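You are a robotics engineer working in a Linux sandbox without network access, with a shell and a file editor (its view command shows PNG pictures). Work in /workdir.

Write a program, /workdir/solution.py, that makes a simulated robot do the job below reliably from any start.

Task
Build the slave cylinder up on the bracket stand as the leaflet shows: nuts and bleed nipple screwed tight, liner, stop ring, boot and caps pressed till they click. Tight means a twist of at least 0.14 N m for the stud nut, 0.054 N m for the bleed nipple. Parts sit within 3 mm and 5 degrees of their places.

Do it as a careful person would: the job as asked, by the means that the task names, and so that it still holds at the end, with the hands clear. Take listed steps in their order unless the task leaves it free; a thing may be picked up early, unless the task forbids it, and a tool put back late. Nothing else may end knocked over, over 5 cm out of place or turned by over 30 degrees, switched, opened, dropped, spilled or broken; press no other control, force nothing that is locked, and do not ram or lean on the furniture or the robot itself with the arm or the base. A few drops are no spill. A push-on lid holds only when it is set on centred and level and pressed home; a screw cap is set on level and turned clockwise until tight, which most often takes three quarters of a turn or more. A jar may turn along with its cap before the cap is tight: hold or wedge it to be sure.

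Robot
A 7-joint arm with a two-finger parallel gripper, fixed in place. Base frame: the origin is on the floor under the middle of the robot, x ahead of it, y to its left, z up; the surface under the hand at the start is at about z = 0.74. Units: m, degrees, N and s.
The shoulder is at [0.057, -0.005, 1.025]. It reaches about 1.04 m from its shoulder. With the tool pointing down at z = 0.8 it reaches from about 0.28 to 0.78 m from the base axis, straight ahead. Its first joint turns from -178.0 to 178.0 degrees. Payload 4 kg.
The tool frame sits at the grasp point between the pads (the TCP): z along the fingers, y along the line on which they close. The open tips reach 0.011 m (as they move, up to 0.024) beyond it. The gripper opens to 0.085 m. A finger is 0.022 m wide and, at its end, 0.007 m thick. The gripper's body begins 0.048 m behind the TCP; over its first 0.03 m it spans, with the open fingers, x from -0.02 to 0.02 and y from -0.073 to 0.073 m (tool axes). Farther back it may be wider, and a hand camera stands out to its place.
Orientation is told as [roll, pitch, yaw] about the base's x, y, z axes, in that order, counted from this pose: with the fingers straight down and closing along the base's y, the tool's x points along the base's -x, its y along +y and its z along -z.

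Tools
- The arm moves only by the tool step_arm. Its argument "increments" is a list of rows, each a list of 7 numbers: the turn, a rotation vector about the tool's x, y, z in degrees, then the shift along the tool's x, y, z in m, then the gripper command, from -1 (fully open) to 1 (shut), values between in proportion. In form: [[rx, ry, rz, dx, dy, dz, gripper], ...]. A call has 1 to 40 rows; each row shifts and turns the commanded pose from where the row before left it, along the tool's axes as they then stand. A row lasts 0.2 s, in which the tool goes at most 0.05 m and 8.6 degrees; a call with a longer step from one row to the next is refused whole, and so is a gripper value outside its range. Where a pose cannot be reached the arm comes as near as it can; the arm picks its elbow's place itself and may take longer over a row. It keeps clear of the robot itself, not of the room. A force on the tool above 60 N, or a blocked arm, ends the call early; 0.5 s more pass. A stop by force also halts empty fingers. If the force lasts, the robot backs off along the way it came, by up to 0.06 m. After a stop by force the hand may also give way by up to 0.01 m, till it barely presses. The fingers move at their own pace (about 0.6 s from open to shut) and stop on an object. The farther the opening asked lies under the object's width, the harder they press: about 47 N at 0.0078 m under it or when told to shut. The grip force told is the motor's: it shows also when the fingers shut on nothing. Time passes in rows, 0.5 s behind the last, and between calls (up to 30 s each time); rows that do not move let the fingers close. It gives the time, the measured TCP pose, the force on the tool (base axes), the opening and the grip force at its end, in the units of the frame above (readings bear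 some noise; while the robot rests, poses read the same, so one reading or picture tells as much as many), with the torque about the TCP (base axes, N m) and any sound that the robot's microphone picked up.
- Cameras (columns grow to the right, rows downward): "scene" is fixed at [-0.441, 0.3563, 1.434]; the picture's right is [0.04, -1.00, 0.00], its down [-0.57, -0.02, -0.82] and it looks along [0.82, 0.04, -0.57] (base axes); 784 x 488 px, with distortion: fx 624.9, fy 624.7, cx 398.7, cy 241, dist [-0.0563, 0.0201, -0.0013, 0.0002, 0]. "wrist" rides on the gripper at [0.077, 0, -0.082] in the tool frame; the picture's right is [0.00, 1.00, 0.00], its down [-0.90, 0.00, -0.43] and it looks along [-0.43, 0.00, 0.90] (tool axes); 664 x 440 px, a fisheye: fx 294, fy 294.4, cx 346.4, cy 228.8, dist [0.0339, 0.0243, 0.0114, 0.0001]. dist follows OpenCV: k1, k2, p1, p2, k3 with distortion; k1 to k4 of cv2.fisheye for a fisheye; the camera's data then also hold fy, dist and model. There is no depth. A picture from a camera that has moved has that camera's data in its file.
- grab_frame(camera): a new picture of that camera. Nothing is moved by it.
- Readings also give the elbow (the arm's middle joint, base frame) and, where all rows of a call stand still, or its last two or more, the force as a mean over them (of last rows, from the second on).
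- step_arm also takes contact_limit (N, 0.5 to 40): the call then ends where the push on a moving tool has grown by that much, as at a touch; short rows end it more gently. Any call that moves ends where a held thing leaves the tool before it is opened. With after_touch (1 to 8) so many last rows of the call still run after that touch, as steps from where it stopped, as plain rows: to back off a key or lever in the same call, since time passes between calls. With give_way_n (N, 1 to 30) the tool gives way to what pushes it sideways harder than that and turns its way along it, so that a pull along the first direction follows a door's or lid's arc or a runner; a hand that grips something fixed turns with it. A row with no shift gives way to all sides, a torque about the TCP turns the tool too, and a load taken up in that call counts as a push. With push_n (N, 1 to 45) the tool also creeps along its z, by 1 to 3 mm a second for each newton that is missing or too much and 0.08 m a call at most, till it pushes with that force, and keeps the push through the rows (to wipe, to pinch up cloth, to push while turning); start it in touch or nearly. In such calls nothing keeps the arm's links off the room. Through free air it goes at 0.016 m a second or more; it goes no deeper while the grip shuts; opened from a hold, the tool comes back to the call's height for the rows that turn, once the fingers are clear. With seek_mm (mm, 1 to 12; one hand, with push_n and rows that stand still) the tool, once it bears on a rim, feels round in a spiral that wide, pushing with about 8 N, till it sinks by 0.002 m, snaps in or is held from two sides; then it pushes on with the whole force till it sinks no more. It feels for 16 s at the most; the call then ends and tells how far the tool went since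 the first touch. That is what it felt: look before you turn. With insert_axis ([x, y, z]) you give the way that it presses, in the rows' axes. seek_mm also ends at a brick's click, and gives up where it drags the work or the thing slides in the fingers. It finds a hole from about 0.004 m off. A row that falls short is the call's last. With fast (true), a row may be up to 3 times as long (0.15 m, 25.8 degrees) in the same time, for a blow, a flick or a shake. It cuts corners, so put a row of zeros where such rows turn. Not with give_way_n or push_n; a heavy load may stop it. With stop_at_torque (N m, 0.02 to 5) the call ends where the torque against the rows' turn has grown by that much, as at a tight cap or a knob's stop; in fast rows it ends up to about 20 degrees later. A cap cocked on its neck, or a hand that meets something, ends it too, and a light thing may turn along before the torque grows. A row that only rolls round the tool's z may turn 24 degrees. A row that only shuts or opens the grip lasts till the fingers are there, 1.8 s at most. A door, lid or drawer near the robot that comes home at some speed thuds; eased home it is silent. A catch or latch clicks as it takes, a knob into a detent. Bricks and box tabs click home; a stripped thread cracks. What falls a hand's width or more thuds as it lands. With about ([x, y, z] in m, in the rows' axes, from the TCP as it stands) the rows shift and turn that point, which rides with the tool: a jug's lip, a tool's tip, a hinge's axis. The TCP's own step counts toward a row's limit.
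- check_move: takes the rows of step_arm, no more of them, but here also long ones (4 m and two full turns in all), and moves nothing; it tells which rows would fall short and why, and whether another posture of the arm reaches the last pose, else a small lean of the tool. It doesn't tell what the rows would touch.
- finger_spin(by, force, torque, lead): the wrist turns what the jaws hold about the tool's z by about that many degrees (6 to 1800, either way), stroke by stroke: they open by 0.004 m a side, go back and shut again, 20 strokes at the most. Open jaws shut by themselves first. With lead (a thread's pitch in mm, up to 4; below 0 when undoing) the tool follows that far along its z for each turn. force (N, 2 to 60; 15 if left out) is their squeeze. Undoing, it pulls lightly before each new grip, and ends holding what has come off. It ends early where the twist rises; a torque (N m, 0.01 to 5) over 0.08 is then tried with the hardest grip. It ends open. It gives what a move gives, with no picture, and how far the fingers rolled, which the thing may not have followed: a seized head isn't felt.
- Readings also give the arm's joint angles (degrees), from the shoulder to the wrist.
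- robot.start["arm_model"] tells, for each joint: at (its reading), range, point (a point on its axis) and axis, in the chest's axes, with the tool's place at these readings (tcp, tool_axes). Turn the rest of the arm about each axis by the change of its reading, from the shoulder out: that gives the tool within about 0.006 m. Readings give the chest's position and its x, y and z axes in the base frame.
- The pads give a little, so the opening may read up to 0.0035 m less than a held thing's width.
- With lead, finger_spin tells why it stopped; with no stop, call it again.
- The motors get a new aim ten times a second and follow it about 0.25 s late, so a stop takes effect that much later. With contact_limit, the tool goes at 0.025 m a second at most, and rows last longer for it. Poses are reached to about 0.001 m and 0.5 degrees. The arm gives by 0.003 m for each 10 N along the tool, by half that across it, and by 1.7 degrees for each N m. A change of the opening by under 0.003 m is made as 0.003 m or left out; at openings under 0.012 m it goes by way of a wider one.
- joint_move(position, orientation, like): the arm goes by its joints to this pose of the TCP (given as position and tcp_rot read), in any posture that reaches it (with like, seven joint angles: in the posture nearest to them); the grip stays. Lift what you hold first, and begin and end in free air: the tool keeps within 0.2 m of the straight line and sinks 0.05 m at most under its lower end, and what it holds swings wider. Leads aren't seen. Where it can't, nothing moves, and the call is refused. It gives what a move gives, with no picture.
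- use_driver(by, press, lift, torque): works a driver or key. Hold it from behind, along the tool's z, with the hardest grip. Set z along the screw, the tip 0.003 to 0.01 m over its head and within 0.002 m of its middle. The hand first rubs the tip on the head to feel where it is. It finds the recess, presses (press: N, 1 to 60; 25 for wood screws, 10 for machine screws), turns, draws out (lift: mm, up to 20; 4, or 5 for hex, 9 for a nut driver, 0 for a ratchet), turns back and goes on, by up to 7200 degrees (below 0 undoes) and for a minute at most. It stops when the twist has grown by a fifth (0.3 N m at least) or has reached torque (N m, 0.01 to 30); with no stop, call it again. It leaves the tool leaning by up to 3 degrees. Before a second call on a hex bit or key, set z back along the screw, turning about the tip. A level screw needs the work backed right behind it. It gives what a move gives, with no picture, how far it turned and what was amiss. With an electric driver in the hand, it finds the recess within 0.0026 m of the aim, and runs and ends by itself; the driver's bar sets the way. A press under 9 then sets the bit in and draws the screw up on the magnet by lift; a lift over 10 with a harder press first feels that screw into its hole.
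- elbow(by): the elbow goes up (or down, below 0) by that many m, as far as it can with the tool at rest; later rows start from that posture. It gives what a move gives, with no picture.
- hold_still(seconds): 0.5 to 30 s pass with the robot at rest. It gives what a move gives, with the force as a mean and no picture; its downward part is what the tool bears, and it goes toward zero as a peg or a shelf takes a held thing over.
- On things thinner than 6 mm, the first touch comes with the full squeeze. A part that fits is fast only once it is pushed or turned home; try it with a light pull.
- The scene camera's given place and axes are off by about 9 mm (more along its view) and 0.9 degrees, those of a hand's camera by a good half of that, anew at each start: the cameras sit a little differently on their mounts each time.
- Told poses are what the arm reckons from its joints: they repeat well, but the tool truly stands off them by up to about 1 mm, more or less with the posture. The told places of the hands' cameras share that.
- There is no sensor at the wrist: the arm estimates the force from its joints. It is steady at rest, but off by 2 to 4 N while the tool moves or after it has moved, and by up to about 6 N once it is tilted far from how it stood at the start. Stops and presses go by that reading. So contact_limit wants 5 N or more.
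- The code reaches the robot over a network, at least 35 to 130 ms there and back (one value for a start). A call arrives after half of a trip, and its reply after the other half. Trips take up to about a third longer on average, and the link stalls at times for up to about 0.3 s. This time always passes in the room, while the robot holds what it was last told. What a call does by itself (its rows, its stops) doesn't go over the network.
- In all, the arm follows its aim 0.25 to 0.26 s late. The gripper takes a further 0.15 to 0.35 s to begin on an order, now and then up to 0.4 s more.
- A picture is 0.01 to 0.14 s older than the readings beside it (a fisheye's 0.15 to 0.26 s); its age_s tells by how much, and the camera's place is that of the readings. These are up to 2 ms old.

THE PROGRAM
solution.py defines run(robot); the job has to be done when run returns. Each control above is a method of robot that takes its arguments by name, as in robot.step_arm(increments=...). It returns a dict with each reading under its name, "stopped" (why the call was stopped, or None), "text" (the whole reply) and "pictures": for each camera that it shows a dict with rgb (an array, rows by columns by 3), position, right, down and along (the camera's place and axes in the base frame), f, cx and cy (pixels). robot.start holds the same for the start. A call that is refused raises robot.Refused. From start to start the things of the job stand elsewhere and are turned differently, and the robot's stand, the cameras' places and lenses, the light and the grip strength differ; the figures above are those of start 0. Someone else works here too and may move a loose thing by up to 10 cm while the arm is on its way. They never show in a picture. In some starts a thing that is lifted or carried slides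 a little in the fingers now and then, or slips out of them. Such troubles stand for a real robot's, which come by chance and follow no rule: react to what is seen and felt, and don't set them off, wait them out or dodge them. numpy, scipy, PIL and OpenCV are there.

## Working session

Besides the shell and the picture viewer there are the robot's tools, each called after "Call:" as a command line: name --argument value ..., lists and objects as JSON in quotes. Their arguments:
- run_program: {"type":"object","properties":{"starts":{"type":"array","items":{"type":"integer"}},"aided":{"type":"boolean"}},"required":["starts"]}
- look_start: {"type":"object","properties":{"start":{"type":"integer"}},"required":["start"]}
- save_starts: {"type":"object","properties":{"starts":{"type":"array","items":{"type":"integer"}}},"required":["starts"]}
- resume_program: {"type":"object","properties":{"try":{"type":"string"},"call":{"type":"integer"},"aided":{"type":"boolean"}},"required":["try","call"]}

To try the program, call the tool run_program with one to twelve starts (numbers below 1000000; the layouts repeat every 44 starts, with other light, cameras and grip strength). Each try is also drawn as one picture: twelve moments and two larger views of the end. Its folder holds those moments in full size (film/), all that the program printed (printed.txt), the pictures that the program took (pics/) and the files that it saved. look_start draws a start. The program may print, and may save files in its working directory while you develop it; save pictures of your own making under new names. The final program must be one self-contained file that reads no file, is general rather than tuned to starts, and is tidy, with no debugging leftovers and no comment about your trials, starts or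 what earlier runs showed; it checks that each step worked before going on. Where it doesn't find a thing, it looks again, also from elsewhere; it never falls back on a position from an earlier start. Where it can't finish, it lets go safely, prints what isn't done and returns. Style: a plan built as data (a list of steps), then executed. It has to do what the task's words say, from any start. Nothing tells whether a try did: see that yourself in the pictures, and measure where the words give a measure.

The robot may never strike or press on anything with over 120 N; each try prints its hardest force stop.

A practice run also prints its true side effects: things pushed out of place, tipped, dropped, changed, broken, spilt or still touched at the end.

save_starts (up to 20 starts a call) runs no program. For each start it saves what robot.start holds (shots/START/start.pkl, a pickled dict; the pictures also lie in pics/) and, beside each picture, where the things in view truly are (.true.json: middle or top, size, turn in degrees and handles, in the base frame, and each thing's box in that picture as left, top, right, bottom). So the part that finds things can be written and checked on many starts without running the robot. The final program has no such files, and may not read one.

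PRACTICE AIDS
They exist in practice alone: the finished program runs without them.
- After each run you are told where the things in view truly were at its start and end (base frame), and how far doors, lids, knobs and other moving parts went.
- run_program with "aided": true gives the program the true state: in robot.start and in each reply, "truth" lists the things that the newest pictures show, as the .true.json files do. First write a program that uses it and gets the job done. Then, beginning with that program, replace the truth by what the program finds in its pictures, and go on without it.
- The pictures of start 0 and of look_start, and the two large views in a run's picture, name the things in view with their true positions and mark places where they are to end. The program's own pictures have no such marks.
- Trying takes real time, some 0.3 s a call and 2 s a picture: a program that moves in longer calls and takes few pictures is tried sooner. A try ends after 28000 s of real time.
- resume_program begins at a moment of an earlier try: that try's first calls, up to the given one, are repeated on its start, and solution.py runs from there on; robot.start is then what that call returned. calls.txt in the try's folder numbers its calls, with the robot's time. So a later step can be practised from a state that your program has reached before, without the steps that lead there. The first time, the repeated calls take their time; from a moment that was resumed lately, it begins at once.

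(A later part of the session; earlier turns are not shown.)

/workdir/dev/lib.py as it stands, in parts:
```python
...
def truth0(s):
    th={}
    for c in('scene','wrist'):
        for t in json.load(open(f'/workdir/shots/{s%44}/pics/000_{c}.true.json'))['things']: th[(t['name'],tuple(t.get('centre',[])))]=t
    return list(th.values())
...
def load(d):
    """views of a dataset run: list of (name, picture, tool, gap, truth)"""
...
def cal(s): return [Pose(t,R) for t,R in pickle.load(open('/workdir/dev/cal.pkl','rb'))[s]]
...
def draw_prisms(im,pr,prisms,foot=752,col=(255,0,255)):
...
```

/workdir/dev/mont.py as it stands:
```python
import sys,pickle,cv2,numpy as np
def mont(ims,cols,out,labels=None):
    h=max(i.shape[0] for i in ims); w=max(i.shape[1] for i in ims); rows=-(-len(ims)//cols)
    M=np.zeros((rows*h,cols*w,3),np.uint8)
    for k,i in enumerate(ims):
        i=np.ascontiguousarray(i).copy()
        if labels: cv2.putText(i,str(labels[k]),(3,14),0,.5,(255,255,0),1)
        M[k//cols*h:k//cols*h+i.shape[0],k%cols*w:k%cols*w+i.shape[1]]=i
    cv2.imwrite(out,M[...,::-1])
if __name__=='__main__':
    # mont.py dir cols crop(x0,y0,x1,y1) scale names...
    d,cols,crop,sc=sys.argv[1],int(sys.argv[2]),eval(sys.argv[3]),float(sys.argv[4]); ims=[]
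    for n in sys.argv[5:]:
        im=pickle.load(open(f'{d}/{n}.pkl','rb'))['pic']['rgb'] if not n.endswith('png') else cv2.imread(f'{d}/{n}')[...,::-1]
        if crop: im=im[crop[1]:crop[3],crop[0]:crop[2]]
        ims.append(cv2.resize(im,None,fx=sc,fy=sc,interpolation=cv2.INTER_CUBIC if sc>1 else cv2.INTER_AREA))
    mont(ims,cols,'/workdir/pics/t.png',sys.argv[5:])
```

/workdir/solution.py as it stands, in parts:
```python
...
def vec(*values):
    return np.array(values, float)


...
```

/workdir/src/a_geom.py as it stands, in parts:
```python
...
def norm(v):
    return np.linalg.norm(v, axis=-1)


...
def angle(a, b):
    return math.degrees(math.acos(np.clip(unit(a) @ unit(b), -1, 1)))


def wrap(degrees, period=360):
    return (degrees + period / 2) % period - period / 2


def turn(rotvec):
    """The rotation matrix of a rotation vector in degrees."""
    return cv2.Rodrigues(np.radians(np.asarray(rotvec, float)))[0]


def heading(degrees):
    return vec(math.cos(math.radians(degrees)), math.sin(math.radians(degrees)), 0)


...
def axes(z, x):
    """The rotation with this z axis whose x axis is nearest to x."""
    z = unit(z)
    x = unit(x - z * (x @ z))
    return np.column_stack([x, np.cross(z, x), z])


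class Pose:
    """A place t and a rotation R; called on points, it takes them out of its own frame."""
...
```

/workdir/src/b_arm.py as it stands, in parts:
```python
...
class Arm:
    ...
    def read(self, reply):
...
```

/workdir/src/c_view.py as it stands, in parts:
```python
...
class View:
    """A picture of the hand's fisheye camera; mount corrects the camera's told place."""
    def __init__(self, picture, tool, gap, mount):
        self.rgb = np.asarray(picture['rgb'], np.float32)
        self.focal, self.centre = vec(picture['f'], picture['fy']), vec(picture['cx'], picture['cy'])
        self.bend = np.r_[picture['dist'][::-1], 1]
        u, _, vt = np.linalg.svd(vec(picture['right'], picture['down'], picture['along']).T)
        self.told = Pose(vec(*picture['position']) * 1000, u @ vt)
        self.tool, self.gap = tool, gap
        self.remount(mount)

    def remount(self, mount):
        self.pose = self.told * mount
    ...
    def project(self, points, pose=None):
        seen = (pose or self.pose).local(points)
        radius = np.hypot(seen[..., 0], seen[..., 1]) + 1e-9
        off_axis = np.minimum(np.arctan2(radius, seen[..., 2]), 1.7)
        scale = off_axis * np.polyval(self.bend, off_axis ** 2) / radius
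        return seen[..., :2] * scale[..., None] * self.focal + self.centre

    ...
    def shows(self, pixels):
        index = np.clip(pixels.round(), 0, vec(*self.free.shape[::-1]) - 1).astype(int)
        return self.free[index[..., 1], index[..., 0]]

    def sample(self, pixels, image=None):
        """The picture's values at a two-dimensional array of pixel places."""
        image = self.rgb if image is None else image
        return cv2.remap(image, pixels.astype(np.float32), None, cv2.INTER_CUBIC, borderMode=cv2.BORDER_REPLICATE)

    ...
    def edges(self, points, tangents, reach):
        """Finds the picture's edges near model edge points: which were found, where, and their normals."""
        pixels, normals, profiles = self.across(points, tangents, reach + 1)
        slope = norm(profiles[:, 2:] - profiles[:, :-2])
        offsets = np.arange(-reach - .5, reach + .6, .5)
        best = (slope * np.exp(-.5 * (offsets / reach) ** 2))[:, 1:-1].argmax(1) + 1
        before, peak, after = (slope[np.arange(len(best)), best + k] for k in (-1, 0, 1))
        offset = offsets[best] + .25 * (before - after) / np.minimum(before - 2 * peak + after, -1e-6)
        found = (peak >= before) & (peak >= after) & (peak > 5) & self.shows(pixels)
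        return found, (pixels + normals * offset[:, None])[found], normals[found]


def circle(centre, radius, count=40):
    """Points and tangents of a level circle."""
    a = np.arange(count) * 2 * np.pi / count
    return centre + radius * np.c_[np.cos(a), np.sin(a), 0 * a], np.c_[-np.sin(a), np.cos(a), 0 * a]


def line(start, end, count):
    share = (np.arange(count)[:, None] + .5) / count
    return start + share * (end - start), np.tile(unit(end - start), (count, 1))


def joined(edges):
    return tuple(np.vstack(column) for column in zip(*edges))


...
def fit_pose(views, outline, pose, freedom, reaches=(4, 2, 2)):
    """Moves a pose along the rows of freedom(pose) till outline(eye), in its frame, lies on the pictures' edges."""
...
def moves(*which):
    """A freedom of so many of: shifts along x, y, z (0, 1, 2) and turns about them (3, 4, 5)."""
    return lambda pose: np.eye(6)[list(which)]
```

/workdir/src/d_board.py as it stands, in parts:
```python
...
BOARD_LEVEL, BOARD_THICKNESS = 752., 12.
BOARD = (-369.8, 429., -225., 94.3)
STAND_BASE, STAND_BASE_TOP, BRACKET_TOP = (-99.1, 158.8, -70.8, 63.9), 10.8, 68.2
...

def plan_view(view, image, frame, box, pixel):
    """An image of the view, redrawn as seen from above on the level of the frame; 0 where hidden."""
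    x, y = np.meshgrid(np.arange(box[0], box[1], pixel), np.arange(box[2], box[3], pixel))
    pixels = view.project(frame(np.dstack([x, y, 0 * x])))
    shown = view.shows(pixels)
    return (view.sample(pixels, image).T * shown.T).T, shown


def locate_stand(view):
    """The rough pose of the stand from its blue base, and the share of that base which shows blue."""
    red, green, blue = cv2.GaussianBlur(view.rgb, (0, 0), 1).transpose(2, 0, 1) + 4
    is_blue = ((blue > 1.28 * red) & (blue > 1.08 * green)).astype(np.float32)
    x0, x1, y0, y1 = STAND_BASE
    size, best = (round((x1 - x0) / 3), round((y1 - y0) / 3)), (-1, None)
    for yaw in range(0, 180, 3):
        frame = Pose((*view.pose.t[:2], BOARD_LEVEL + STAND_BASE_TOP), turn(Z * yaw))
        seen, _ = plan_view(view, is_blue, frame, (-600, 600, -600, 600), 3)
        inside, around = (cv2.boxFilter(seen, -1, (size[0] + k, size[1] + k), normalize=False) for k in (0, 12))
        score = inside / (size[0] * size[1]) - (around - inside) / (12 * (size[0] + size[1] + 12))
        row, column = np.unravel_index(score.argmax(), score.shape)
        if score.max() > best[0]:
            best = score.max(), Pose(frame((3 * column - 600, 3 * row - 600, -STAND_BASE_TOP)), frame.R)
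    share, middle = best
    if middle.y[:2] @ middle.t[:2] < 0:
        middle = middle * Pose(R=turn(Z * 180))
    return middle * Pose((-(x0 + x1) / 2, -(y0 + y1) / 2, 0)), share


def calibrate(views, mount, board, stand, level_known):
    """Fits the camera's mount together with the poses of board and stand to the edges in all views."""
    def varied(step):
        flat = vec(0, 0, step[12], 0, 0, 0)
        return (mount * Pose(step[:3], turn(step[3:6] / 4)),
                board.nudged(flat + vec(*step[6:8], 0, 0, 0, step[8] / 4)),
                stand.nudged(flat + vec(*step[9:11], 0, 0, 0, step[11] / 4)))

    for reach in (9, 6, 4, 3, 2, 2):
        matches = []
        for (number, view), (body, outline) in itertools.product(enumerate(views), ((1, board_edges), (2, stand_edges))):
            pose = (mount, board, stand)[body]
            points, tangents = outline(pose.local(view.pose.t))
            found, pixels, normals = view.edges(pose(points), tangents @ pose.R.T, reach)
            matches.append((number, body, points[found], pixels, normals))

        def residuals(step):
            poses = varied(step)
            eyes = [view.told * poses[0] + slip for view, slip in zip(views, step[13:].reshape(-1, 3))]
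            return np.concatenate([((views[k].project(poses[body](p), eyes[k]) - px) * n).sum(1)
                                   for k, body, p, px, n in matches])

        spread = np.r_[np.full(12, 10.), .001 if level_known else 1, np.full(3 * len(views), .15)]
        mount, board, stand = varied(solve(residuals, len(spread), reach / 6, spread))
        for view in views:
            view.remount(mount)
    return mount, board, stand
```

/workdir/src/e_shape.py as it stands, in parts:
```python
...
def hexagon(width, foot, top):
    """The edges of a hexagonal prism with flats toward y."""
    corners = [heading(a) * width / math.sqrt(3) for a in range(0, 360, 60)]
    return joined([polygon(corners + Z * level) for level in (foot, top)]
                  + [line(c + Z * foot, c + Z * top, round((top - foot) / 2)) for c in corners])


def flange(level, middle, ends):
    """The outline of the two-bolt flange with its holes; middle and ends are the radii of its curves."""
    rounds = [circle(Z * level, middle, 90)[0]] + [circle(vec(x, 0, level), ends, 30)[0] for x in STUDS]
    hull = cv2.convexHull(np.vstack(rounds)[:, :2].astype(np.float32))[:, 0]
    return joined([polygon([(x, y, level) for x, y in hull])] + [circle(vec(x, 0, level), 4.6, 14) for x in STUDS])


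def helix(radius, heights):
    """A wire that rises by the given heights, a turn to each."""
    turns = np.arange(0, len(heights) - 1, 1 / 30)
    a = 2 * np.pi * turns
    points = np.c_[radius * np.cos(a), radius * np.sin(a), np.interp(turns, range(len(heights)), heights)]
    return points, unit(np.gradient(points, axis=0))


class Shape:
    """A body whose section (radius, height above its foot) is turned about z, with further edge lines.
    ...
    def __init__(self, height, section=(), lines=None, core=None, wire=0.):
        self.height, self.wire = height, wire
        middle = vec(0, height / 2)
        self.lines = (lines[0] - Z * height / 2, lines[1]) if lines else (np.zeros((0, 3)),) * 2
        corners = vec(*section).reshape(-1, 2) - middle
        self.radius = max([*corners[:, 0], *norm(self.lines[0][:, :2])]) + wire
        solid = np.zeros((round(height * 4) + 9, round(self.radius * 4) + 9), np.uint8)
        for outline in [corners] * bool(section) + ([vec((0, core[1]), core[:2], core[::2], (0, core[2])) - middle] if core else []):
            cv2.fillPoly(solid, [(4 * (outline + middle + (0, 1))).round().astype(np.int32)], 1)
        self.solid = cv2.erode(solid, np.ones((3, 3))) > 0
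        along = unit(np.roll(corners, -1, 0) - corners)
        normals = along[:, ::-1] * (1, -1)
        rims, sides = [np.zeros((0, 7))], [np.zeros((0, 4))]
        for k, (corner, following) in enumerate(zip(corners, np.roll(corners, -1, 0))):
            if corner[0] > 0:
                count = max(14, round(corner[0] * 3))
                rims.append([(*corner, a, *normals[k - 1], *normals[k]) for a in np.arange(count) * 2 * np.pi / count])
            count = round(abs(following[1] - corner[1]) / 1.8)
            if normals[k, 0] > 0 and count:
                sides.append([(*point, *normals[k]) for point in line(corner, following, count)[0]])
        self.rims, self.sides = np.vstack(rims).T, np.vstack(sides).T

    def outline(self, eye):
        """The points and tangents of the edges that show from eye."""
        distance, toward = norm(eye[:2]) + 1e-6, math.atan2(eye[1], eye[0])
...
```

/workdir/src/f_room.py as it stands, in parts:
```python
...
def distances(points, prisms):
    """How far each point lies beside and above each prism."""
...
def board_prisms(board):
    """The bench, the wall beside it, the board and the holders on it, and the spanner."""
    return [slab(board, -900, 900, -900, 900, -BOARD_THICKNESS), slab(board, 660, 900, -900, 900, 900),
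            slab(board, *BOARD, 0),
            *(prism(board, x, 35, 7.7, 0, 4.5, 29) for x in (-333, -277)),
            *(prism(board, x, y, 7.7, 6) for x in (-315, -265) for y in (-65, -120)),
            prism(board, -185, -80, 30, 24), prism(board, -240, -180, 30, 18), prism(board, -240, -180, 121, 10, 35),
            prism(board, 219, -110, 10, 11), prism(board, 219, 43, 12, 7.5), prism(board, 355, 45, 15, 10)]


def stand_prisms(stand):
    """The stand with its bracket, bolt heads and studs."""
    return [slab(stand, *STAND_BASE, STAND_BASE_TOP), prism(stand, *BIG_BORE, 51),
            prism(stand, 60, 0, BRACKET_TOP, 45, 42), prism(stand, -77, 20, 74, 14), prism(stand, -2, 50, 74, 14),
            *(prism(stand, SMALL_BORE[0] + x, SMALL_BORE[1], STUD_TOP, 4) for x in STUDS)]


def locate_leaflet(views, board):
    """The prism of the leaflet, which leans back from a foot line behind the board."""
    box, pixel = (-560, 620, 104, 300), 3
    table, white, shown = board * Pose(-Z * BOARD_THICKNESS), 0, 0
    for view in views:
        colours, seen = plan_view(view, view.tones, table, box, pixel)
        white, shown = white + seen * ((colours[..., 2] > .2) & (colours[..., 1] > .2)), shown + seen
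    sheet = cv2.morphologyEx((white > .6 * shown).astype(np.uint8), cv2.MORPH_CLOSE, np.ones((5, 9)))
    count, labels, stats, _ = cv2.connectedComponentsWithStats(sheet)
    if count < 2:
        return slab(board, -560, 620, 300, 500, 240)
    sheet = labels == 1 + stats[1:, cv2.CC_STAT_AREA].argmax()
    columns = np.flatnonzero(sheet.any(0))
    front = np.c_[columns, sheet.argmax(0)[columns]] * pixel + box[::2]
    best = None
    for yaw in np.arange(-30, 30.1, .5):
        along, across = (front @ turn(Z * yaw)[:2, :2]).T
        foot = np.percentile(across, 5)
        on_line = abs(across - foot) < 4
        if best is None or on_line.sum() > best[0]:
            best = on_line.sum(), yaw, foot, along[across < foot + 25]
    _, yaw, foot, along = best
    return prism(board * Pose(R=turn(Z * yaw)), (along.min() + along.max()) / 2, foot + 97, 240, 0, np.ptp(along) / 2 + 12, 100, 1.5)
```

View /workdir/pics/t.png

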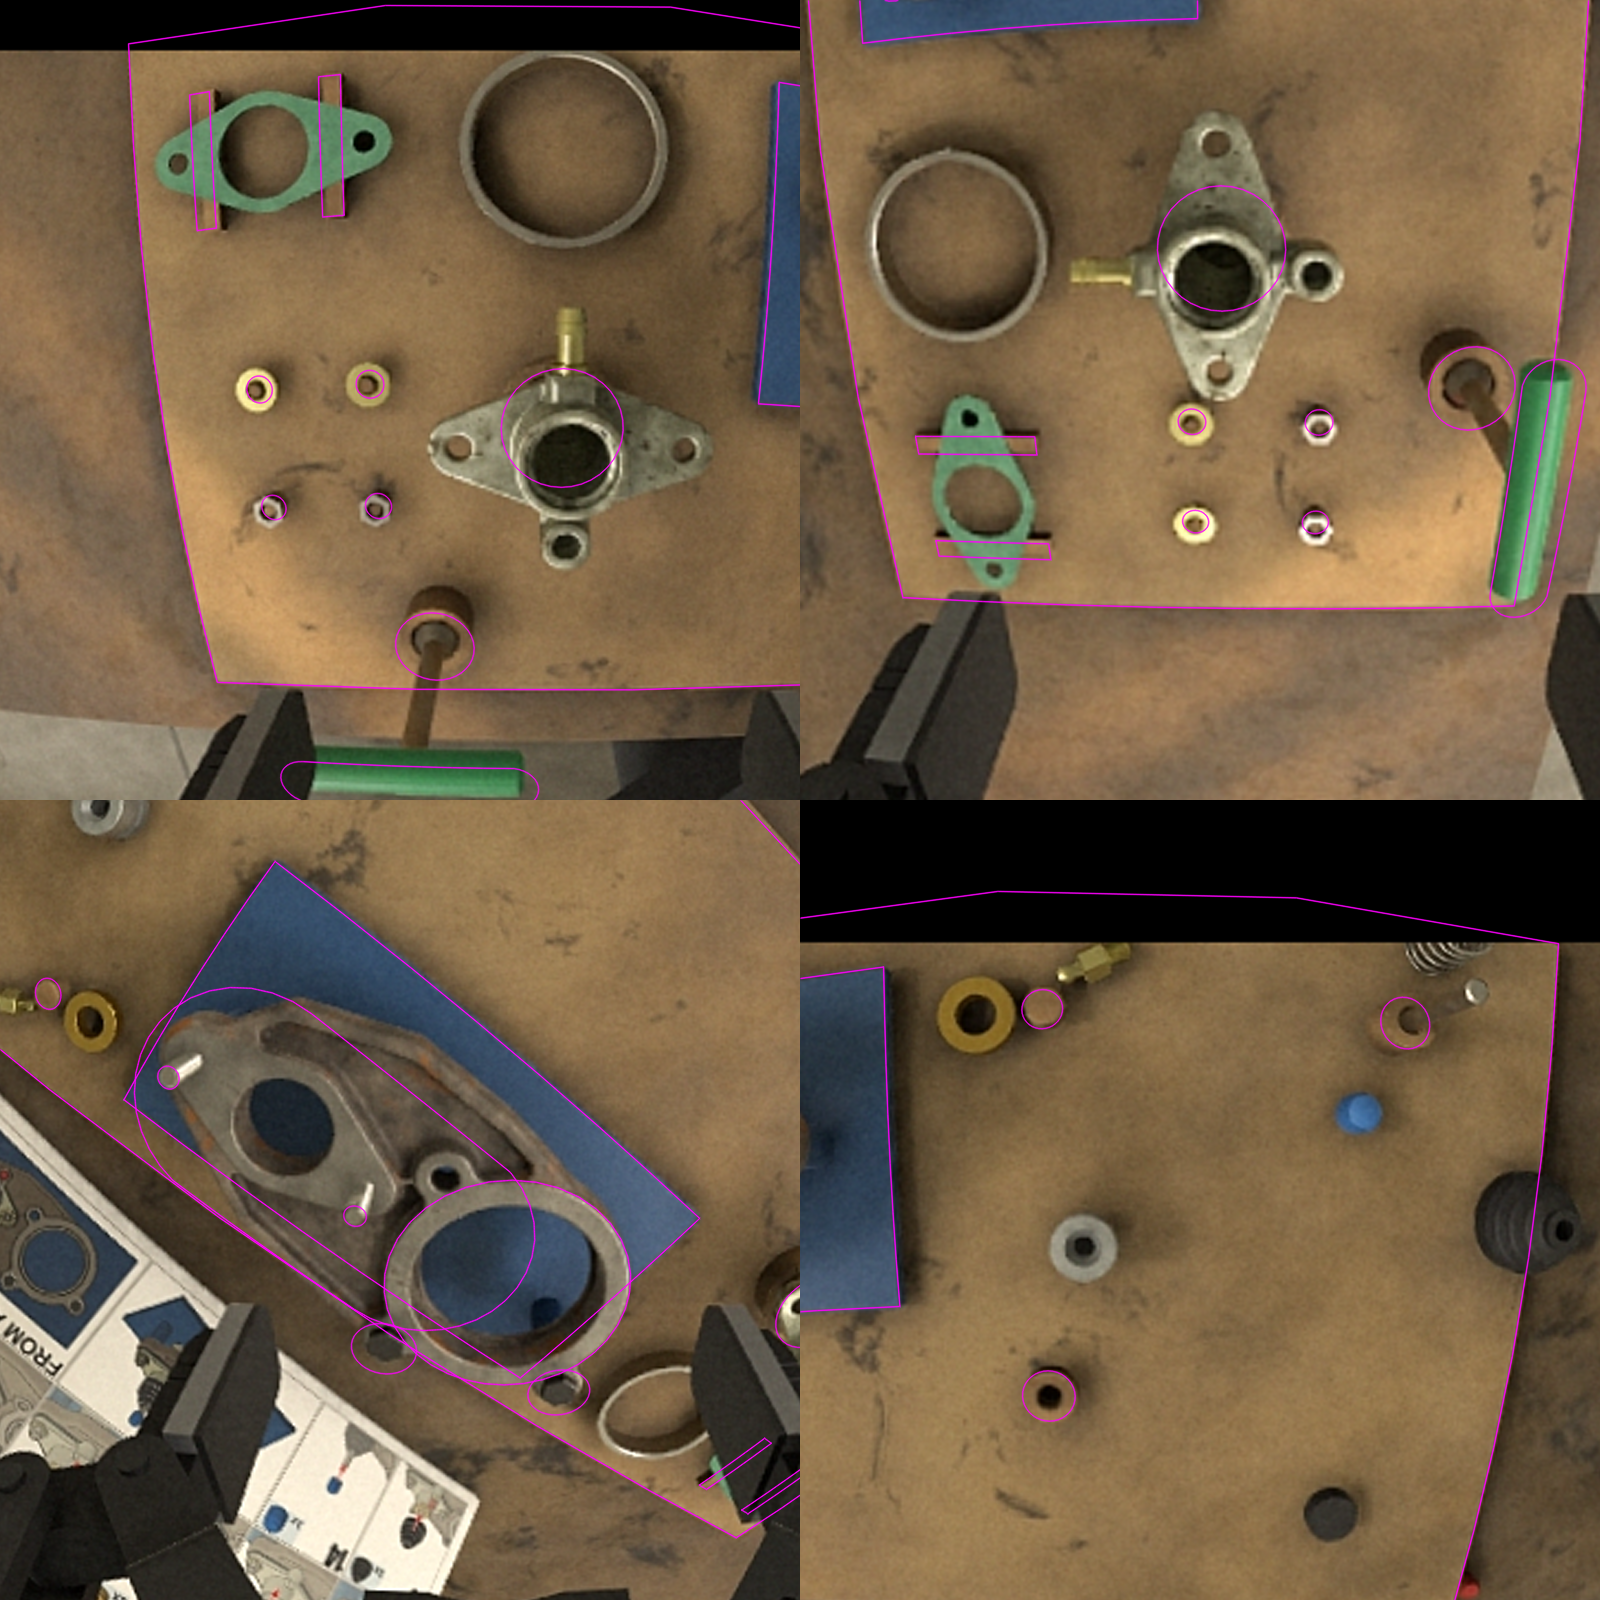

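```bash
cd /workdir; sed -i 's/prism(board, -240, -180, 30, 18)/prism(board, -240, -180, 25, 18)/; s/prism(board, 355, 45, 15, 10)/prism(board, 355, 45, 15, 11)/; s/prism(stand, 60, 0, BRACKET_TOP, 45, 42)/prism(stand, 52, -3, BRACKET_TOP, 54, 39)/' src/f_room.py; cd dev; cat > g5.py <<'E'
from lib import *
import collections
S=collections.defaultdict(list)
def feat(c): c=c+3; return np.stack([np.log(c[...,0]/c[...,1]),np.log(c[...,2]/c[...,1]),np.log(c[...,1])],-1)
for s in (0,36,12,13,15,26,33,38):
    m,b,st=cal(s); D=load(f'/workdir/runs/019_start{s}'); V=[View(p,t,g,m) for _,p,t,g,_ in D[:7]]
    G=np.array([(u,v,0) for u in range(-360,420,8) for v in range(-220,90,8)],float); refs=[]
    for v in V:
        px=v.project(b(G)); px=px[v.shows(px)]; refs.append(np.median(feat(v.sample(px[None])[0]),0))
    ref=np.median(refs,0); print(s,ref,'spread',np.ptp(refs,axis=0))
    for v,d in zip(V,D):
        F=feat(cv2.GaussianBlur(v.rgb,(0,0),.8))-ref
        def add(n,P):
            px=v.project(P); px=px[v.shows(px)&(norm(P-v.pose.t)<450)]
            if len(px): S[n].append(v.sample(px[None],F)[0])
        add('board',b(np.array([(u,w,0) for u in range(-100,150,3) for w in range(-220,-100,3)],float)))
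        add('table',b(np.array([(u,w,-12) for u in range(500,600,3) for w in range(-220,100,3)],float)))
        add('base',b(np.array([(u,w,11) for u in range(-90,150,3) for w in range(-66,-60,3)],float)))
        for t in d[4]:
            c=vec(*t['centre'])*1000; n=t['name']; r=t['size'][0]*500; h=t['size'][2]*500
            if n=='steel liner': P=circle(c+Z*h,37.5)[0]
            elif n=='flange gasket': P=circle(c,23)[0]
            elif n=='cylinder barrel': P=circle(c+Z*h,16.5)[0]
            elif n=='clutch rod': P=circle(c+Z*h,1.5)[0]
            elif n in('thick washer','stud nut','brass stop ring'): P=circle(c+Z*h,r*.78)[0]
            elif n=='bleed nipple': P=circle(c,2.5)[0]
            else: P=np.vstack([circle(c,r*k)[0] for k in(.3,.6)])
            add(n,P)
for n,a in S.items():
    a=np.vstack(a); print(f'{n:18s}',*[np.percentile(a[:,k],[1 if n in('board','table') else 10,50,99 if n in('board','table') else 90]) for k in range(3)])
E
python3 g5.py
```

```text
0 [0.19  nan 4.63] spread [0.01  nan 0.16]
36 [0.23  nan 4.7 ] spread [0.01  nan 0.06]
12 [ 0.2  -0.36  4.67] spread [0.01 0.03 0.2 ]
13 [ 0.16 -0.31  4.84] spread [0.02 0.03 0.18]
15 [0.2 nan nan] spread [0.01  nan  nan]
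26 [nan nan nan] spread [nan nan nan]
33 [ 0.19 -0.39  4.85] spread [0.01 0.03 0.12]
38 [ 0.21 -0.36  4.77] spread [0.01 0.02 0.16]
board              [nan nan nan] [nan nan nan] [nan nan nan]
base               [nan nan nan] [nan nan nan] [nan nan nan]
steel liner        [nan nan nan] [nan nan nan] [nan nan nan]
flange gasket      [nan nan nan] [nan nan nan] [nan nan nan]
cylinder barrel    [nan nan nan] [nan nan nan] [nan nan nan]
thick washer       [nan nan nan] [nan nan nan] [nan nan nan]
stud nut           [nan nan nan] [nan nan nan] [nan nan nan]
cup seal           [nan nan nan] [nan nan nan] [nan nan nan]
cylinder piston    [nan nan nan] [nan nan nan] [nan nan nan]
bleed nipple       [nan nan nan] [nan nan nan] [nan nan nan]
rubber boot        [nan nan nan] [nan nan nan] [nan nan nan]
blue rod tip       [nan nan nan] [nan nan nan] [nan nan nan]
table              [nan nan nan] [nan nan nan] [nan nan nan]
return spring      [nan nan nan] [nan nan nan] [nan nan nan]
clutch rod         [nan nan nan] [nan nan nan] [nan nan nan]
brass stop ring    [nan nan nan] [nan nan nan] [nan nan nan]
red dust cap       [nan nan nan] [nan nan nan] [nan nan nan]
bracket stand      [nan nan nan] [nan nan nan] [nan nan nan]
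box spanner        [nan nan nan] [nan nan nan] [nan nan nan]/workdir/dev/g5.py:4: RuntimeWarning: invalid value encountered in log
  def feat(c): c=c+3; return np.stack([np.log(c[...,0]/c[...,1]),np.log(c[...,2]/c[...,1]),np.log(c[...,1])],-1)
```

```bash
cd /workdir/dev; sed -i 's/c=c+3;/c=np.maximum(c,0)+3;/' g5.py; python3 g5.py
```

```text
0 [ 0.19 -0.33  4.63] spread [0.01 0.03 0.16]
36 [ 0.23 -0.42  4.7 ] spread [0.01 0.02 0.06]
12 [ 0.2  -0.36  4.67] spread [0.01 0.03 0.2 ]
13 [ 0.16 -0.31  4.84] spread [0.02 0.03 0.18]
15 [ 0.2  -0.36  4.6 ] spread [0.01 0.02 0.25]
26 [ 0.28 -0.49  4.43] spread [0.01 0.02 0.12]
33 [ 0.19 -0.39  4.85] spread [0.01 0.03 0.12]
38 [ 0.21 -0.36  4.77] spread [0.01 0.02 0.16]
board              [-0.01  0.01  0.03] [-0.06 -0.01  0.06] [-0.1   0.08  0.24]
base               [-0.57 -0.38 -0.06] [0.17 0.58 0.68] [-0.6  -0.26  0.01]
steel liner        [-0.18 -0.13 -0.11] [0.17 0.2  0.32] [-0.05  0.18  0.71]
flange gasket      [-0.58 -0.53 -0.47] [0.07 0.09 0.11] [0.27 0.34 0.42]
cylinder barrel    [-0.19 -0.17 -0.14] [0.   0.12 0.23] [-0.59 -0.09  0.51]
thick washer       [-0.18 -0.12 -0.1 ] [-0.16 -0.1   0.14] [0.07 0.41 0.74]
stud nut           [-0.15 -0.12 -0.09] [0.13 0.21 0.25] [-0.36  0.17  0.44]
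cup seal           [-0.17 -0.15 -0.12] [0.2  0.27 0.3 ] [-1.17 -0.75 -0.48]
cylinder piston    [-0.19 -0.17 -0.12] [0.17 0.24 0.28] [-0.77 -0.04  0.28]
bleed nipple       [-0.12 -0.1  -0.06] [-0.31 -0.2  -0.13] [-0.19  0.05  0.29]
rubber boot        [-0.17 -0.15 -0.12] [0.22 0.26 0.3 ] [-1.31 -0.94 -0.6 ]
blue rod tip       [-0.71 -0.66 -0.58] [0.69 0.72 0.75] [-0.6  -0.14  0.05]
table              [-0.04 -0.01  0.03] [-0.04  0.03  0.1 ] [-0.68 -0.44 -0.22]
return spring      [-0.12 -0.08 -0.01] [0.03 0.14 0.21] [-0.86 -0.42 -0.09]
clutch rod         [-0.14 -0.13 -0.11] [0.15 0.17 0.19] [-0.15 -0.01  0.15]
brass stop ring    [0.01 0.03 0.05] [-0.62 -0.54 -0.4 ] [-0.43 -0.08  0.1 ]
red dust cap       [0.76 0.85 0.99] [0.09 0.18 0.21] [-1.38 -0.86 -0.61]
bracket stand      [-0.45 -0.08  0.01] [0.01 0.22 0.61] [-0.87 -0.33 -0.03]
box spanner        [-0.29  0.01  0.05] [-0.17 -0.01  0.04] [-0.46  0.03  0.21]
```

```bash
cd /workdir; python3 - <<'E'
s=open('src/c_view.py').read()
s=s.replace('''        self.tool, self.gap = tool, gap
        self.remount(mount)
''','''        self.tool, self.gap = tool, gap
        self.board, self.wood = None, 0
        self.remount(mount)
''')
s=s.replace('''    def sample(self, pixels, image=None):''','''    def sees(self, points):
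        """Which of these places are in the picture and hidden neither by the hand nor by the board."""
        seen = self.shows(self.project(points))
        if self.board:
            local, eye = self.board.local(points), self.board.local(self.pose.t)
            x, y, _ = np.moveaxis(local + (eye - local) * (local[..., 2:] / (local[..., 2:] - eye[2])), -1, 0)
            seen &= (local[..., 2] > -1) | (x < BOARD[0]) | (x > BOARD[1]) | (y < BOARD[2]) | (y > BOARD[3])
        return seen

    @property
    def tones(self):
        """Redness, blueness and brightness as logarithms, counted from the colour of the board."""
        red, green, blue = np.log(cv2.GaussianBlur(self.rgb, (0, 0), .8) + 3).transpose(2, 0, 1)
        return np.dstack([red - green, blue - green, green]) - np.float32(self.wood)

    @functools.cached_property
    def evidence(self):
        """For eight directions, how strongly each pixel speaks for or against an edge there, in hundredths."""
        smooth = cv2.GaussianBlur(np.sqrt(self.rgb + 12), (0, 0), .7)
        gx, gy = cv2.Sobel(smooth, -1, 1, 0), cv2.Sobel(smooth, -1, 0, 1)
        xx, yy, xy = (cv2.GaussianBlur((a * b).sum(2), (0, 0), .6) for a, b in ((gx, gx), (gy, gy), (gx, gy)))
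        across, strength = np.arctan2(2 * xy, xx - yy) / 2, np.sqrt(np.hypot(xx - yy, 2 * xy))
        pixels, step = np.dstack(np.indices(xx.shape)[::-1]), np.dstack([np.cos(across), np.sin(across)])
        crest = strength >= np.maximum(self.sample(pixels + step, strength), self.sample(pixels - step, strength))
        value = crest * np.clip(np.log(strength / np.median(strength[self.free]) / 1.4 + 1e-6), 0, 1.7)
        maps = (value * (abs(wrap(np.degrees(across) - 22.5 * k, 180)) < 22) for k in range(8))
        return np.array([70 * cv2.dilate(m, np.ones((3, 3))) + 30 * cv2.dilate(m, np.ones((2, 2))) - 50 for m in maps], np.int8)

    def support(self, points, tangents, shifts=np.zeros((1, 3))):
        """The summed evidence for these edges after each of the shifts, and the number of edge points in sight."""
        seen = self.sees(points)
        if not seen.any():
            return np.zeros(len(shifts)), 0
        points, tangents = points[seen], tangents[seen]
        pixels, middle = self.project(points), points.mean(0)
        along = self.project(points + .1 * tangents) - pixels
        direction = np.round(np.arctan2(along[:, 0], -along[:, 1]) * 8 / np.pi).astype(int) % 8
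        moved = (pixels + (self.project(middle + shifts) - self.project(middle))[:, None]).round().astype(int)
        _, height, width = self.evidence.shape
        values = self.evidence.take((direction * height + moved[..., 1]) * width + moved[..., 0], mode='clip')
        return values.sum(1) / 100, len(points)

    def sample(self, pixels, image=None):''')
s=s.replace("(peak > 5) & self.shows(pixels)","(peak > 4) & self.sees(points)")
s=s.replace("""        return np.array([70 * cv2.dilate(m, np.ones((3, 3))) + 30 * cv2.dilate(m, np.ones((2, 2))) - 50 for m in maps], np.int8)""","""        cross = cv2.getStructuringElement(cv2.MORPH_CROSS, (3, 3))
        return np.array([np.maximum(100 * m, 85 * cv2.dilate(m, cross)) - 50 for m in maps], np.int8)""")
open('src/c_view.py','w').write(s)
s=open('src/d_board.py').read()
s=s.replace('''def plan_view(view, image, frame, box, pixel):
    """An image of the view, redrawn as seen from above on the level of the frame; 0 where hidden."""
    x, y = np.meshgrid(np.arange(box[0], box[1], pixel), np.arange(box[2], box[3], pixel))
    pixels = view.project(frame(np.dstack([x, y, 0 * x])))
''','''def grid(box, pixel):
    x, y = np.meshgrid(np.arange(box[0], box[1], pixel), np.arange(box[2], box[3], pixel))
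    return np.dstack([x, y, 0. * x])


def plan_view(view, image, places):
    """An image of the view, read at a grid of places; 0 where they are hidden."""
    pixels = view.project(places)
''')
s=s.replace("plan_view(view, is_blue, frame, (-600, 600, -600, 600), 3)","plan_view(view, is_blue, frame(grid((-600, 600, -600, 600), 3)))")
s=s.replace('''def calibrate(''','''def wood_colour(views, board):
    readings = [plan_view(view, view.tones + view.wood, board(grid(BOARD, 8))) for view in views]
    return np.median(np.vstack([tones[shown] for tones, shown in readings]), 0)


def calibrate(''')
open('src/d_board.py','w').write(s)
s=open('src/f_room.py').read()
s=s.replace("table, white, shown = board * Pose(-Z * BOARD_THICKNESS), 0, 0","table, white, shown = board(grid(box, pixel) - Z * BOARD_THICKNESS), 0, 0").replace("plan_view(view, view.tones, table, box, pixel)","plan_view(view, view.tones, table)").replace("(colours[..., 1] > .2)","(colours[..., 1] > .12)")
open('src/f_room.py','w').write(s)
E
cat > src/g_find.py <<'E'
# ---------------------------------------------------------------- finding the parts

@dataclass
class Sighting:
    """A part's pose as fitted to pictures: score sums the evidence, quality is its mean, lead is over other attitudes."""
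    pose: Pose
    attitude: str
    score: float = 0.
    quality: float = 0.
    lead: float = 0.


FREEDOM = {'standing': moves(0, 1, 5), 'lying': lambda pose: np.vstack([moves(0, 1, 5)(pose), [0, 0, 0, *pose.z]]),
           'leaning': moves(0, 1, 2, 3, 4, 5)}


def rate(shape, views, pose, shifts=np.zeros((1, 3))):
    """The evidence of the views for the shape at this pose after each shift, and the edge points in sight."""
    score = count = 0
    for view in views:
        points, tangents = shape.outline(pose.local(view.pose.t))
        evidence, seen = view.support(pose(points), tangents @ pose.R.T, shifts)
        score, count = score + evidence, count + seen
    return score, count


def colour_peaks(kind, views, board, count):
    """The places where the views show most of a patch of the part's colour and size."""
    box, pixel = (-480, 560, -280, 190), 2.5
    places = grid(box, pixel)
    x, y = places[..., 0], places[..., 1]
    places[..., 2] = kind.patch[2] - BOARD_THICKNESS * ((x < BOARD[0]) | (x > BOARD[1]) | (y < BOARD[2]) | (y > BOARD[3]))
    places, like, weight = board(places), 0, .3
    tone = vec(*kind.tone[:2]) * (1, .45)
    for view in views:
        tones, shown = plan_view(view, view.tones, places)
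        shown = shown * np.minimum(1, (300 / norm(places - view.pose.t)) ** 4)
        off = norm(tones[..., :2] * (1, .45) - tone) / norm(tone)
        like = like + shown * np.exp(-3 * off ** 2) * (tones[..., 2] > kind.tone[2]) * (tones[..., 2] < kind.tone[3])
        weight = weight + shown
    inner, outer, _ = kind.patch
    radius = norm(grid((-outer - 10, outer + 11, -outer - 10, outer + 11), pixel))
    patch, rest = (radius >= inner) & (radius <= outer), (radius < inner - 4) | ((radius > outer + 4) & (radius < outer + 10))
    response = cv2.filter2D(like / weight, -1, patch / patch.sum() - rest / rest.sum())
    peaks = []
    for _ in range(count):
        peak = places[np.unravel_index(response.argmax(), response.shape)]
        if response.max() > .05:
            peaks.append(peak)
        response[norm(places - peak) < 10 + outer / 2] = 0
    return peaks


def attitudes(kind, place, board, supports):
    """The ways in which a part may rest near this place: (attitude, pose)."""
    shape = kind.shape
    beside, above = (column[:, 0] for column in distances(place * (1, 1, 0), supports))
    near = beside < shape.radius + 8
    covered = max(-above[beside < -shape.radius - 8])
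    levels = {round(level, 1) for level in -above[near] if covered - .1 < level < BOARD_LEVEL + BRACKET_TOP + 1}
    ends = (0, 180) if kind.ends else (0,)
    ways = [('standing', level, tilt, X) for level in levels for tilt in ends]
    if kind.rolls:
        ways += [('lying', level, 90, heading(a)) for level in levels for a in range(0, 180 * len(ends), 15)]
    u, v, _ = board.local(place)
    edges = ((BOARD[0] - u, -board.x), (u - BOARD[1], board.x), (BOARD[2] - v, -board.y), (v - BOARD[3], board.y))
    for beyond, outward in edges:
        if -8 < beyond < shape.radius + 8 and kind.leans:
            ways += [('leaning', BOARD_LEVEL - BOARD_THICKNESS, tilt - end, outward) for tilt in kind.leans for end in ends]
    for attitude, level, tilt, toward in ways:
        tipped = turn(np.cross(Z, toward) * tilt) @ axes(Z, toward)
        height = level - (shape.hull @ tipped[2]).min()
        for spin in kind.spins if attitude != 'lying' or shape.wire else (90,):
            yield attitude, Pose((*place[:2], height), tipped @ turn(Z * spin))


def refine(shape, views, attitude, pose):
    pose = fit_pose(views, shape.outline, pose, FREEDOM[attitude], (3, 2, 2))
    score, count = rate(shape, views, pose)
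    return Sighting(pose, attitude, score[0], score[0] / max(count, 25))


def examine(kind, views, place, reach, board, supports):
    """The best of all ways in which the part may rest within reach of this place."""
    pixel = min(norm(view.pose.t - place) for view in views) / 200
    shifts, trials = grid((-reach, reach + .1, -reach, reach + .1), pixel).reshape(-1, 3), []
    for attitude, pose in attitudes(kind, place, board, supports):
        scores, _ = rate(kind.shape, views, pose, shifts)
        trials.append((scores.max(), attitude, pose + shifts[scores.argmax()]))
    trials.sort(key=lambda trial: -trial[0])

    def alike(first, second):
        apart = angle(first.z, second.z)
        return (apart if kind.ends else min(apart, 180 - apart)) < 35

    others = [trial for trial in trials if not alike(trial[2], trials[0][2])]
    fits = [refine(kind.shape, views, attitude, pose) for _, attitude, pose in trials[:5] + others[:3]]
    best = max(fits, key=lambda fit: fit.score - (3 + .08 * abs(fit.score)) * (fit.attitude == 'leaning'))
    best.lead = best.score - max([fit.score for fit in fits if not alike(fit.pose, best.pose)], default=-99)
    return best
E
python3 - <<'E'
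s=open('/workdir/src/e_shape.py').read()
s=s.replace('''        self.rims, self.sides = np.vstack(rims).T, np.vstack(sides).T
''','''        self.rims, self.sides = np.vstack(rims).T, np.vstack(sides).T
        r, h, a = self.rims[:3]
        self.hull = np.vstack([np.c_[r * np.cos(a), r * np.sin(a), h], self.lines[0] * (1 + wire / self.radius)])
''')
open('/workdir/src/e_shape.py','w').write(s)
E
cat > src/h_kinds.py <<'E'
# ---------------------------------------------------------------- the parts

@dataclass(eq=False)
class Kind:
    """What a part looks like and how it may rest.

    tone: its redness and blueness and its least and most brightness, against the board.
    patch: the inner and outer radius and the height of what shows that colour.
    ends: its two ends differ. rolls: it may lie on its side. leans: tilts at which it may lean on the board's edge.
    spins: the turns about its axis that look different.
    """
    name: str
    shape: Shape
    tone: tuple
    patch: tuple
    ends: bool = False
    rolls: bool = False
    leans: tuple = ()
    spins: tuple = (0,)


def tube(height, inner, outer):
    return Shape(height, [(inner, 0), (outer, 0), (outer, height), (inner, height)])


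STEEL, RUBBER = (-.16, .23, -.45, 2), (-.15, .26, -3, -.3)
ALL_ROUND, SLOPES = range(0, 360, 10), (24, 36, 48, 60)
BOSS = vec(0, -33, 70.4)

GASKET = Kind('gasket', Shape(1.6, lines=joined([flange(1.6, 25, 11), circle(Z * 1.6, 19.5, 50)])),
              (-.53, .09, -.5, 2), (19, 26, 9), spins=ALL_ROUND)
LINER = Kind('liner', tube(16, 35.4, 39.8), STEEL, (35, 40, 15), leans=(9, 14, 19))
BARREL = Kind('barrel', Shape(82.4, [(0, 0), (18.2, 0), (18.2, 82.4), (15.1, 82.4), (15.1, 74.4), (12.8, 74.4), (12.8, 6), (0, 6)],
                              joined([flange(59.2, 25, 11), circle(BOSS, 8.5, 22), circle(BOSS, 5, 14),
                                      line(vec(-4, 28, 65), vec(-4, 48, 65), 10), line(vec(4, 28, 65), vec(4, 48, 65), 10)]),
                              core=(25, 52, 59)),
              (-.17, .12, -.6, 2), (12, 26, 66), spins=ALL_ROUND)
WASHER = Kind('washer', tube(2.5, 4.4, 9.4), (-.13, -.08, -.3, 2), (0, 9, 9))
NUT = Kind('nut', Shape(6, lines=joined([hexagon(13, 0, 6), circle(Z * 6, 4, 14)]), core=(6.5, 0, 6)),
           (-.12, .2, -.7, 2), (0, 7, 12), rolls=True, spins=range(0, 60, 10))
SPRING = Kind('spring', Shape(34, lines=helix(11, (.8, 2.4, 9.7, 17, 24.3, 31.6, 33.2)), wire=.8),
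              (-.09, .14, -1.2, 2), (0, 13, 17), rolls=True, spins=range(0, 360, 60))
SEAL = Kind('cup seal', Shape(10, [(0, 3), (10.6, 3), (10.6, 0), (12.4, 0), (11.9, 10), (0, 10)]),
            RUBBER, (0, 12, 8), ends=True, rolls=True, leans=SLOPES)
PISTON = Kind('piston', Shape(26, [(0, 0), (12.2, 0), (12.2, 26), (7, 26), (4.5, 22), (4.5, 14), (0, 14)]),
              STEEL, (0, 12, 22), ends=True, rolls=True, leans=SLOPES)
RING = Kind('stop ring', tube(8.5, 7.7, 14.4), (.03, -.52, -1.2, 2), (0, 14, 8), rolls=True, leans=SLOPES)
NIPPLE = Kind('bleed nipple', Shape(28, [(0, 0), (3, 0), (4.5, 2), (4.5, 10), (0, 10), (0, 18), (3, 18), (3, 22), (3.7, 24), (3.3, 26.5), (1.8, 28), (0, 28)],
                                    hexagon(12, 10, 18), core=(6, 10, 18)),
              (-.1, -.2, -.9, 2), (0, 8, 8), ends=True, rolls=True, spins=(0, 30))
CAP = Kind('red cap', Shape(12, [(0, 9), (4, 9), (4, 0), (6.4, 0), (6, 10.5), (4.8, 12), (0, 12)]),
           (.85, .18, -2.5, 2), (0, 7, 8), ends=True, rolls=True, leans=SLOPES)
ROD = Kind('rod', Shape(74, [(0, 0), (4, 0), (4, 74), (0, 74)]), (-.13, .17, -.45, 2), (0, 4, 73), rolls=True)
BOOT = Kind('boot', Shape(36, [(18.5, 0), (22, 0), (22, 8), (20, 15), (17, 22), (8.5, 32), (8.5, 36), (4.5, 36), (4.5, 30), (18.5, 10)]),
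            RUBBER, (0, 21, 14), ends=True, leans=(14, 24, 34))
TIP = Kind('blue tip', Shape(16, [(0, 10), (4.3, 10), (4.3, 0), (7.8, 0), (7.5, 14.5), (6.6, 16), (0, 16)]),
           (-.66, .72, -1.5, 2), (0, 8, 10), ends=True, rolls=True, leans=SLOPES)
KINDS = (GASKET, LINER, BARREL, WASHER, NUT, SPRING, SEAL, PISTON, RING, NIPPLE, CAP, ROD, BOOT, TIP)
E
cd dev; cat >> lib.py <<'E'
TRUE={'gasket':'flange gasket','liner':'steel liner','barrel':'cylinder barrel','washer':'thick washer','nut':'stud nut','spring':'return spring','cup seal':'cup seal','piston':'cylinder piston','stop ring':'brass stop ring','bleed nipple':'bleed nipple','red cap':'red dust cap','rod':'clutch rod','boot':'rubber boot','blue tip':'blue rod tip'}
def survey_views(s,d=None):
    m,b,st=cal(s); D=load(d or f'/workdir/runs/019_start{s}'); n=8 if s==32 else 7
    V=[View(p,t,g,m) for _,p,t,g,_ in D[n-7:n]]; w=wood_colour(V,b)
    def mk(e):
        v=View(e[1],e[2],e[3],m); v.board,v.wood=b,w; return v
    for v in V: v.board,v.wood=b,w
    return V,b,st,D[n:],mk
E
cat > t_peak.py <<'E'
from lib import *
ims=[]
for s in (0,17,36,12,13,15,26,32,33,38,7,39):
    V,b,st,D,mk=survey_views(s); t=time.time(); r=f'{s:2d}'
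    for k in KINDS:
        P=colour_peaks(k,V,b,6); T=[vec(*x['centre'])*1000 for x in truth0(s) if x['name']==TRUE[k.name]]
        for c in T:
            d=[norm((p-c)[:2]) for p in P]; i=int(np.argmin(d)) if d else -1
            r+=f' {k.name[:4]}:{i}/{len(P)},{d[i] if d else -1:.0f}'
    print(r,round(time.time()-t,1))
    L=locate_leaflet(V,b); im=V[0].rgb.astype(np.uint8).copy(); draw_prisms(im,V[0].project,[L]+board_prisms(b)); ims.append(im)
mont(ims,3,'/workdir/pics/t.png')
E
python3 t_peak.py
```

```text
 0 gask:0/6,3 line:0/6,1 barr:0/6,4 wash:0/6,1 wash:1/6,1 nut:0/6,1 nut:1/6,1 spri:0/6,8 cup :0/6,1 pist:0/6,1 stop:0/6,2 blee:0/6,0 red :0/1,1 rod:0/6,1 boot:0/6,2 blue:0/6,1 2.0
17 gask:0/6,3 line:0/6,5 barr:0/6,5 wash:0/6,1 wash:1/6,1 nut:0/6,1 nut:1/6,1 spri:0/6,7 cup :0/6,2 pist:0/6,0 stop:0/5,1 blee:0/6,3 red :0/1,1 rod:0/6,1 boot:0/6,2 blue:0/6,2 1.8
36 gask:0/6,2 line:0/6,1 barr:0/6,4 wash:0/6,1 wash:1/6,0 nut:0/6,1 nut:1/6,1 spri:0/6,2 cup :0/6,2 pist:0/6,1 stop:0/6,0 blee:0/6,5 red :0/1,1 rod:0/6,0 boot:0/6,2 blue:0/6,2 1.8
12 gask:0/6,3 line:0/6,1 barr:0/6,4 wash:0/6,1 wash:1/6,1 nut:0/6,1 nut:1/6,1 spri:0/6,3 cup :0/6,0 pist:0/6,1 stop:0/6,1 blee:2/6,4 red :0/1,2 rod:0/6,1 boot:0/6,2 blue:0/6,2 1.8
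13 gask:0/6,0 line:0/6,2 barr:1/6,14 wash:0/6,1 wash:1/6,1 nut:0/6,1 nut:1/6,1 spri:0/6,3 cup :0/6,2 pist:0/6,2 stop:0/6,1 blee:0/6,2 red :0/2,1 rod:0/6,1 boot:0/6,2 blue:0/6,4 1.8
15 gask:0/6,2 line:0/6,1 barr:0/6,4 wash:0/6,0 wash:1/6,1 nut:0/6,0 nut:1/6,0 spri:1/6,8 cup :0/6,1 pist:0/6,1 stop:0/6,1 blee:0/6,2 red :0/1,0 rod:0/6,0 boot:0/6,1 blue:0/6,3 1.8
26 gask:0/6,4 line:0/6,1 barr:0/6,4 wash:0/6,1 wash:1/6,1 nut:0/6,1 nut:1/6,1 spri:2/6,7 cup :0/6,2 pist:0/6,1 stop:0/6,2 blee:0/6,4 red :0/2,2 rod:0/6,1 boot:0/6,3 blue:0/6,1 1.8
32 gask:0/6,2 line:0/6,0 barr:0/6,3 wash:0/6,0 wash:1/6,0 nut:0/6,0 nut:1/6,0 spri:0/6,4 cup :0/6,1 pist:0/6,3 stop:0/6,0 blee:0/6,2 red :0/1,1 rod:0/6,0 boot:0/6,2 blue:0/6,1 1.8
33 gask:0/6,3 line:0/6,2 barr:0/6,3 wash:0/6,1 wash:1/6,1 nut:0/6,1 nut:1/6,1 spri:0/6,2 cup :0/6,0 pist:0/6,2 stop:0/6,2 blee:0/6,1 red :0/1,1 rod:0/6,1 boot:0/6,3 blue:0/6,0 1.8
38 gask:0/6,3 line:0/6,1 barr:0/6,3 wash:0/6,1 wash:1/6,1 nut:0/6,1 nut:1/6,1 spri:0/6,3 cup :0/6,1 pist:0/6,1 stop:0/6,1 blee:0/6,2 red :0/1,2 rod:0/6,1 boot:0/6,1 blue:0/6,2 1.8
 7 gask:0/6,3 line:0/6,1 barr:0/6,5 wash:0/6,1 wash:1/6,1 nut:0/6,1 nut:1/6,1 spri:0/6,1 cup :0/6,2 pist:0/6,0 stop:0/6,1 blee:0/6,3 rod:0/6,2 boot:0/6,3 blue:0/6,2 1.8
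39 gask:0/6,2 line:0/6,0 barr:0/6,5 wash:0/6,0 wash:1/6,1 nut:0/6,1 nut:1/6,0 spri:0/6,3 cup :0/6,1 pist:0/6,2 stop:0/6,1 blee:1/6,5 rod:0/6,0 boot:0/6,1 blue:0/6,1 1.8
```

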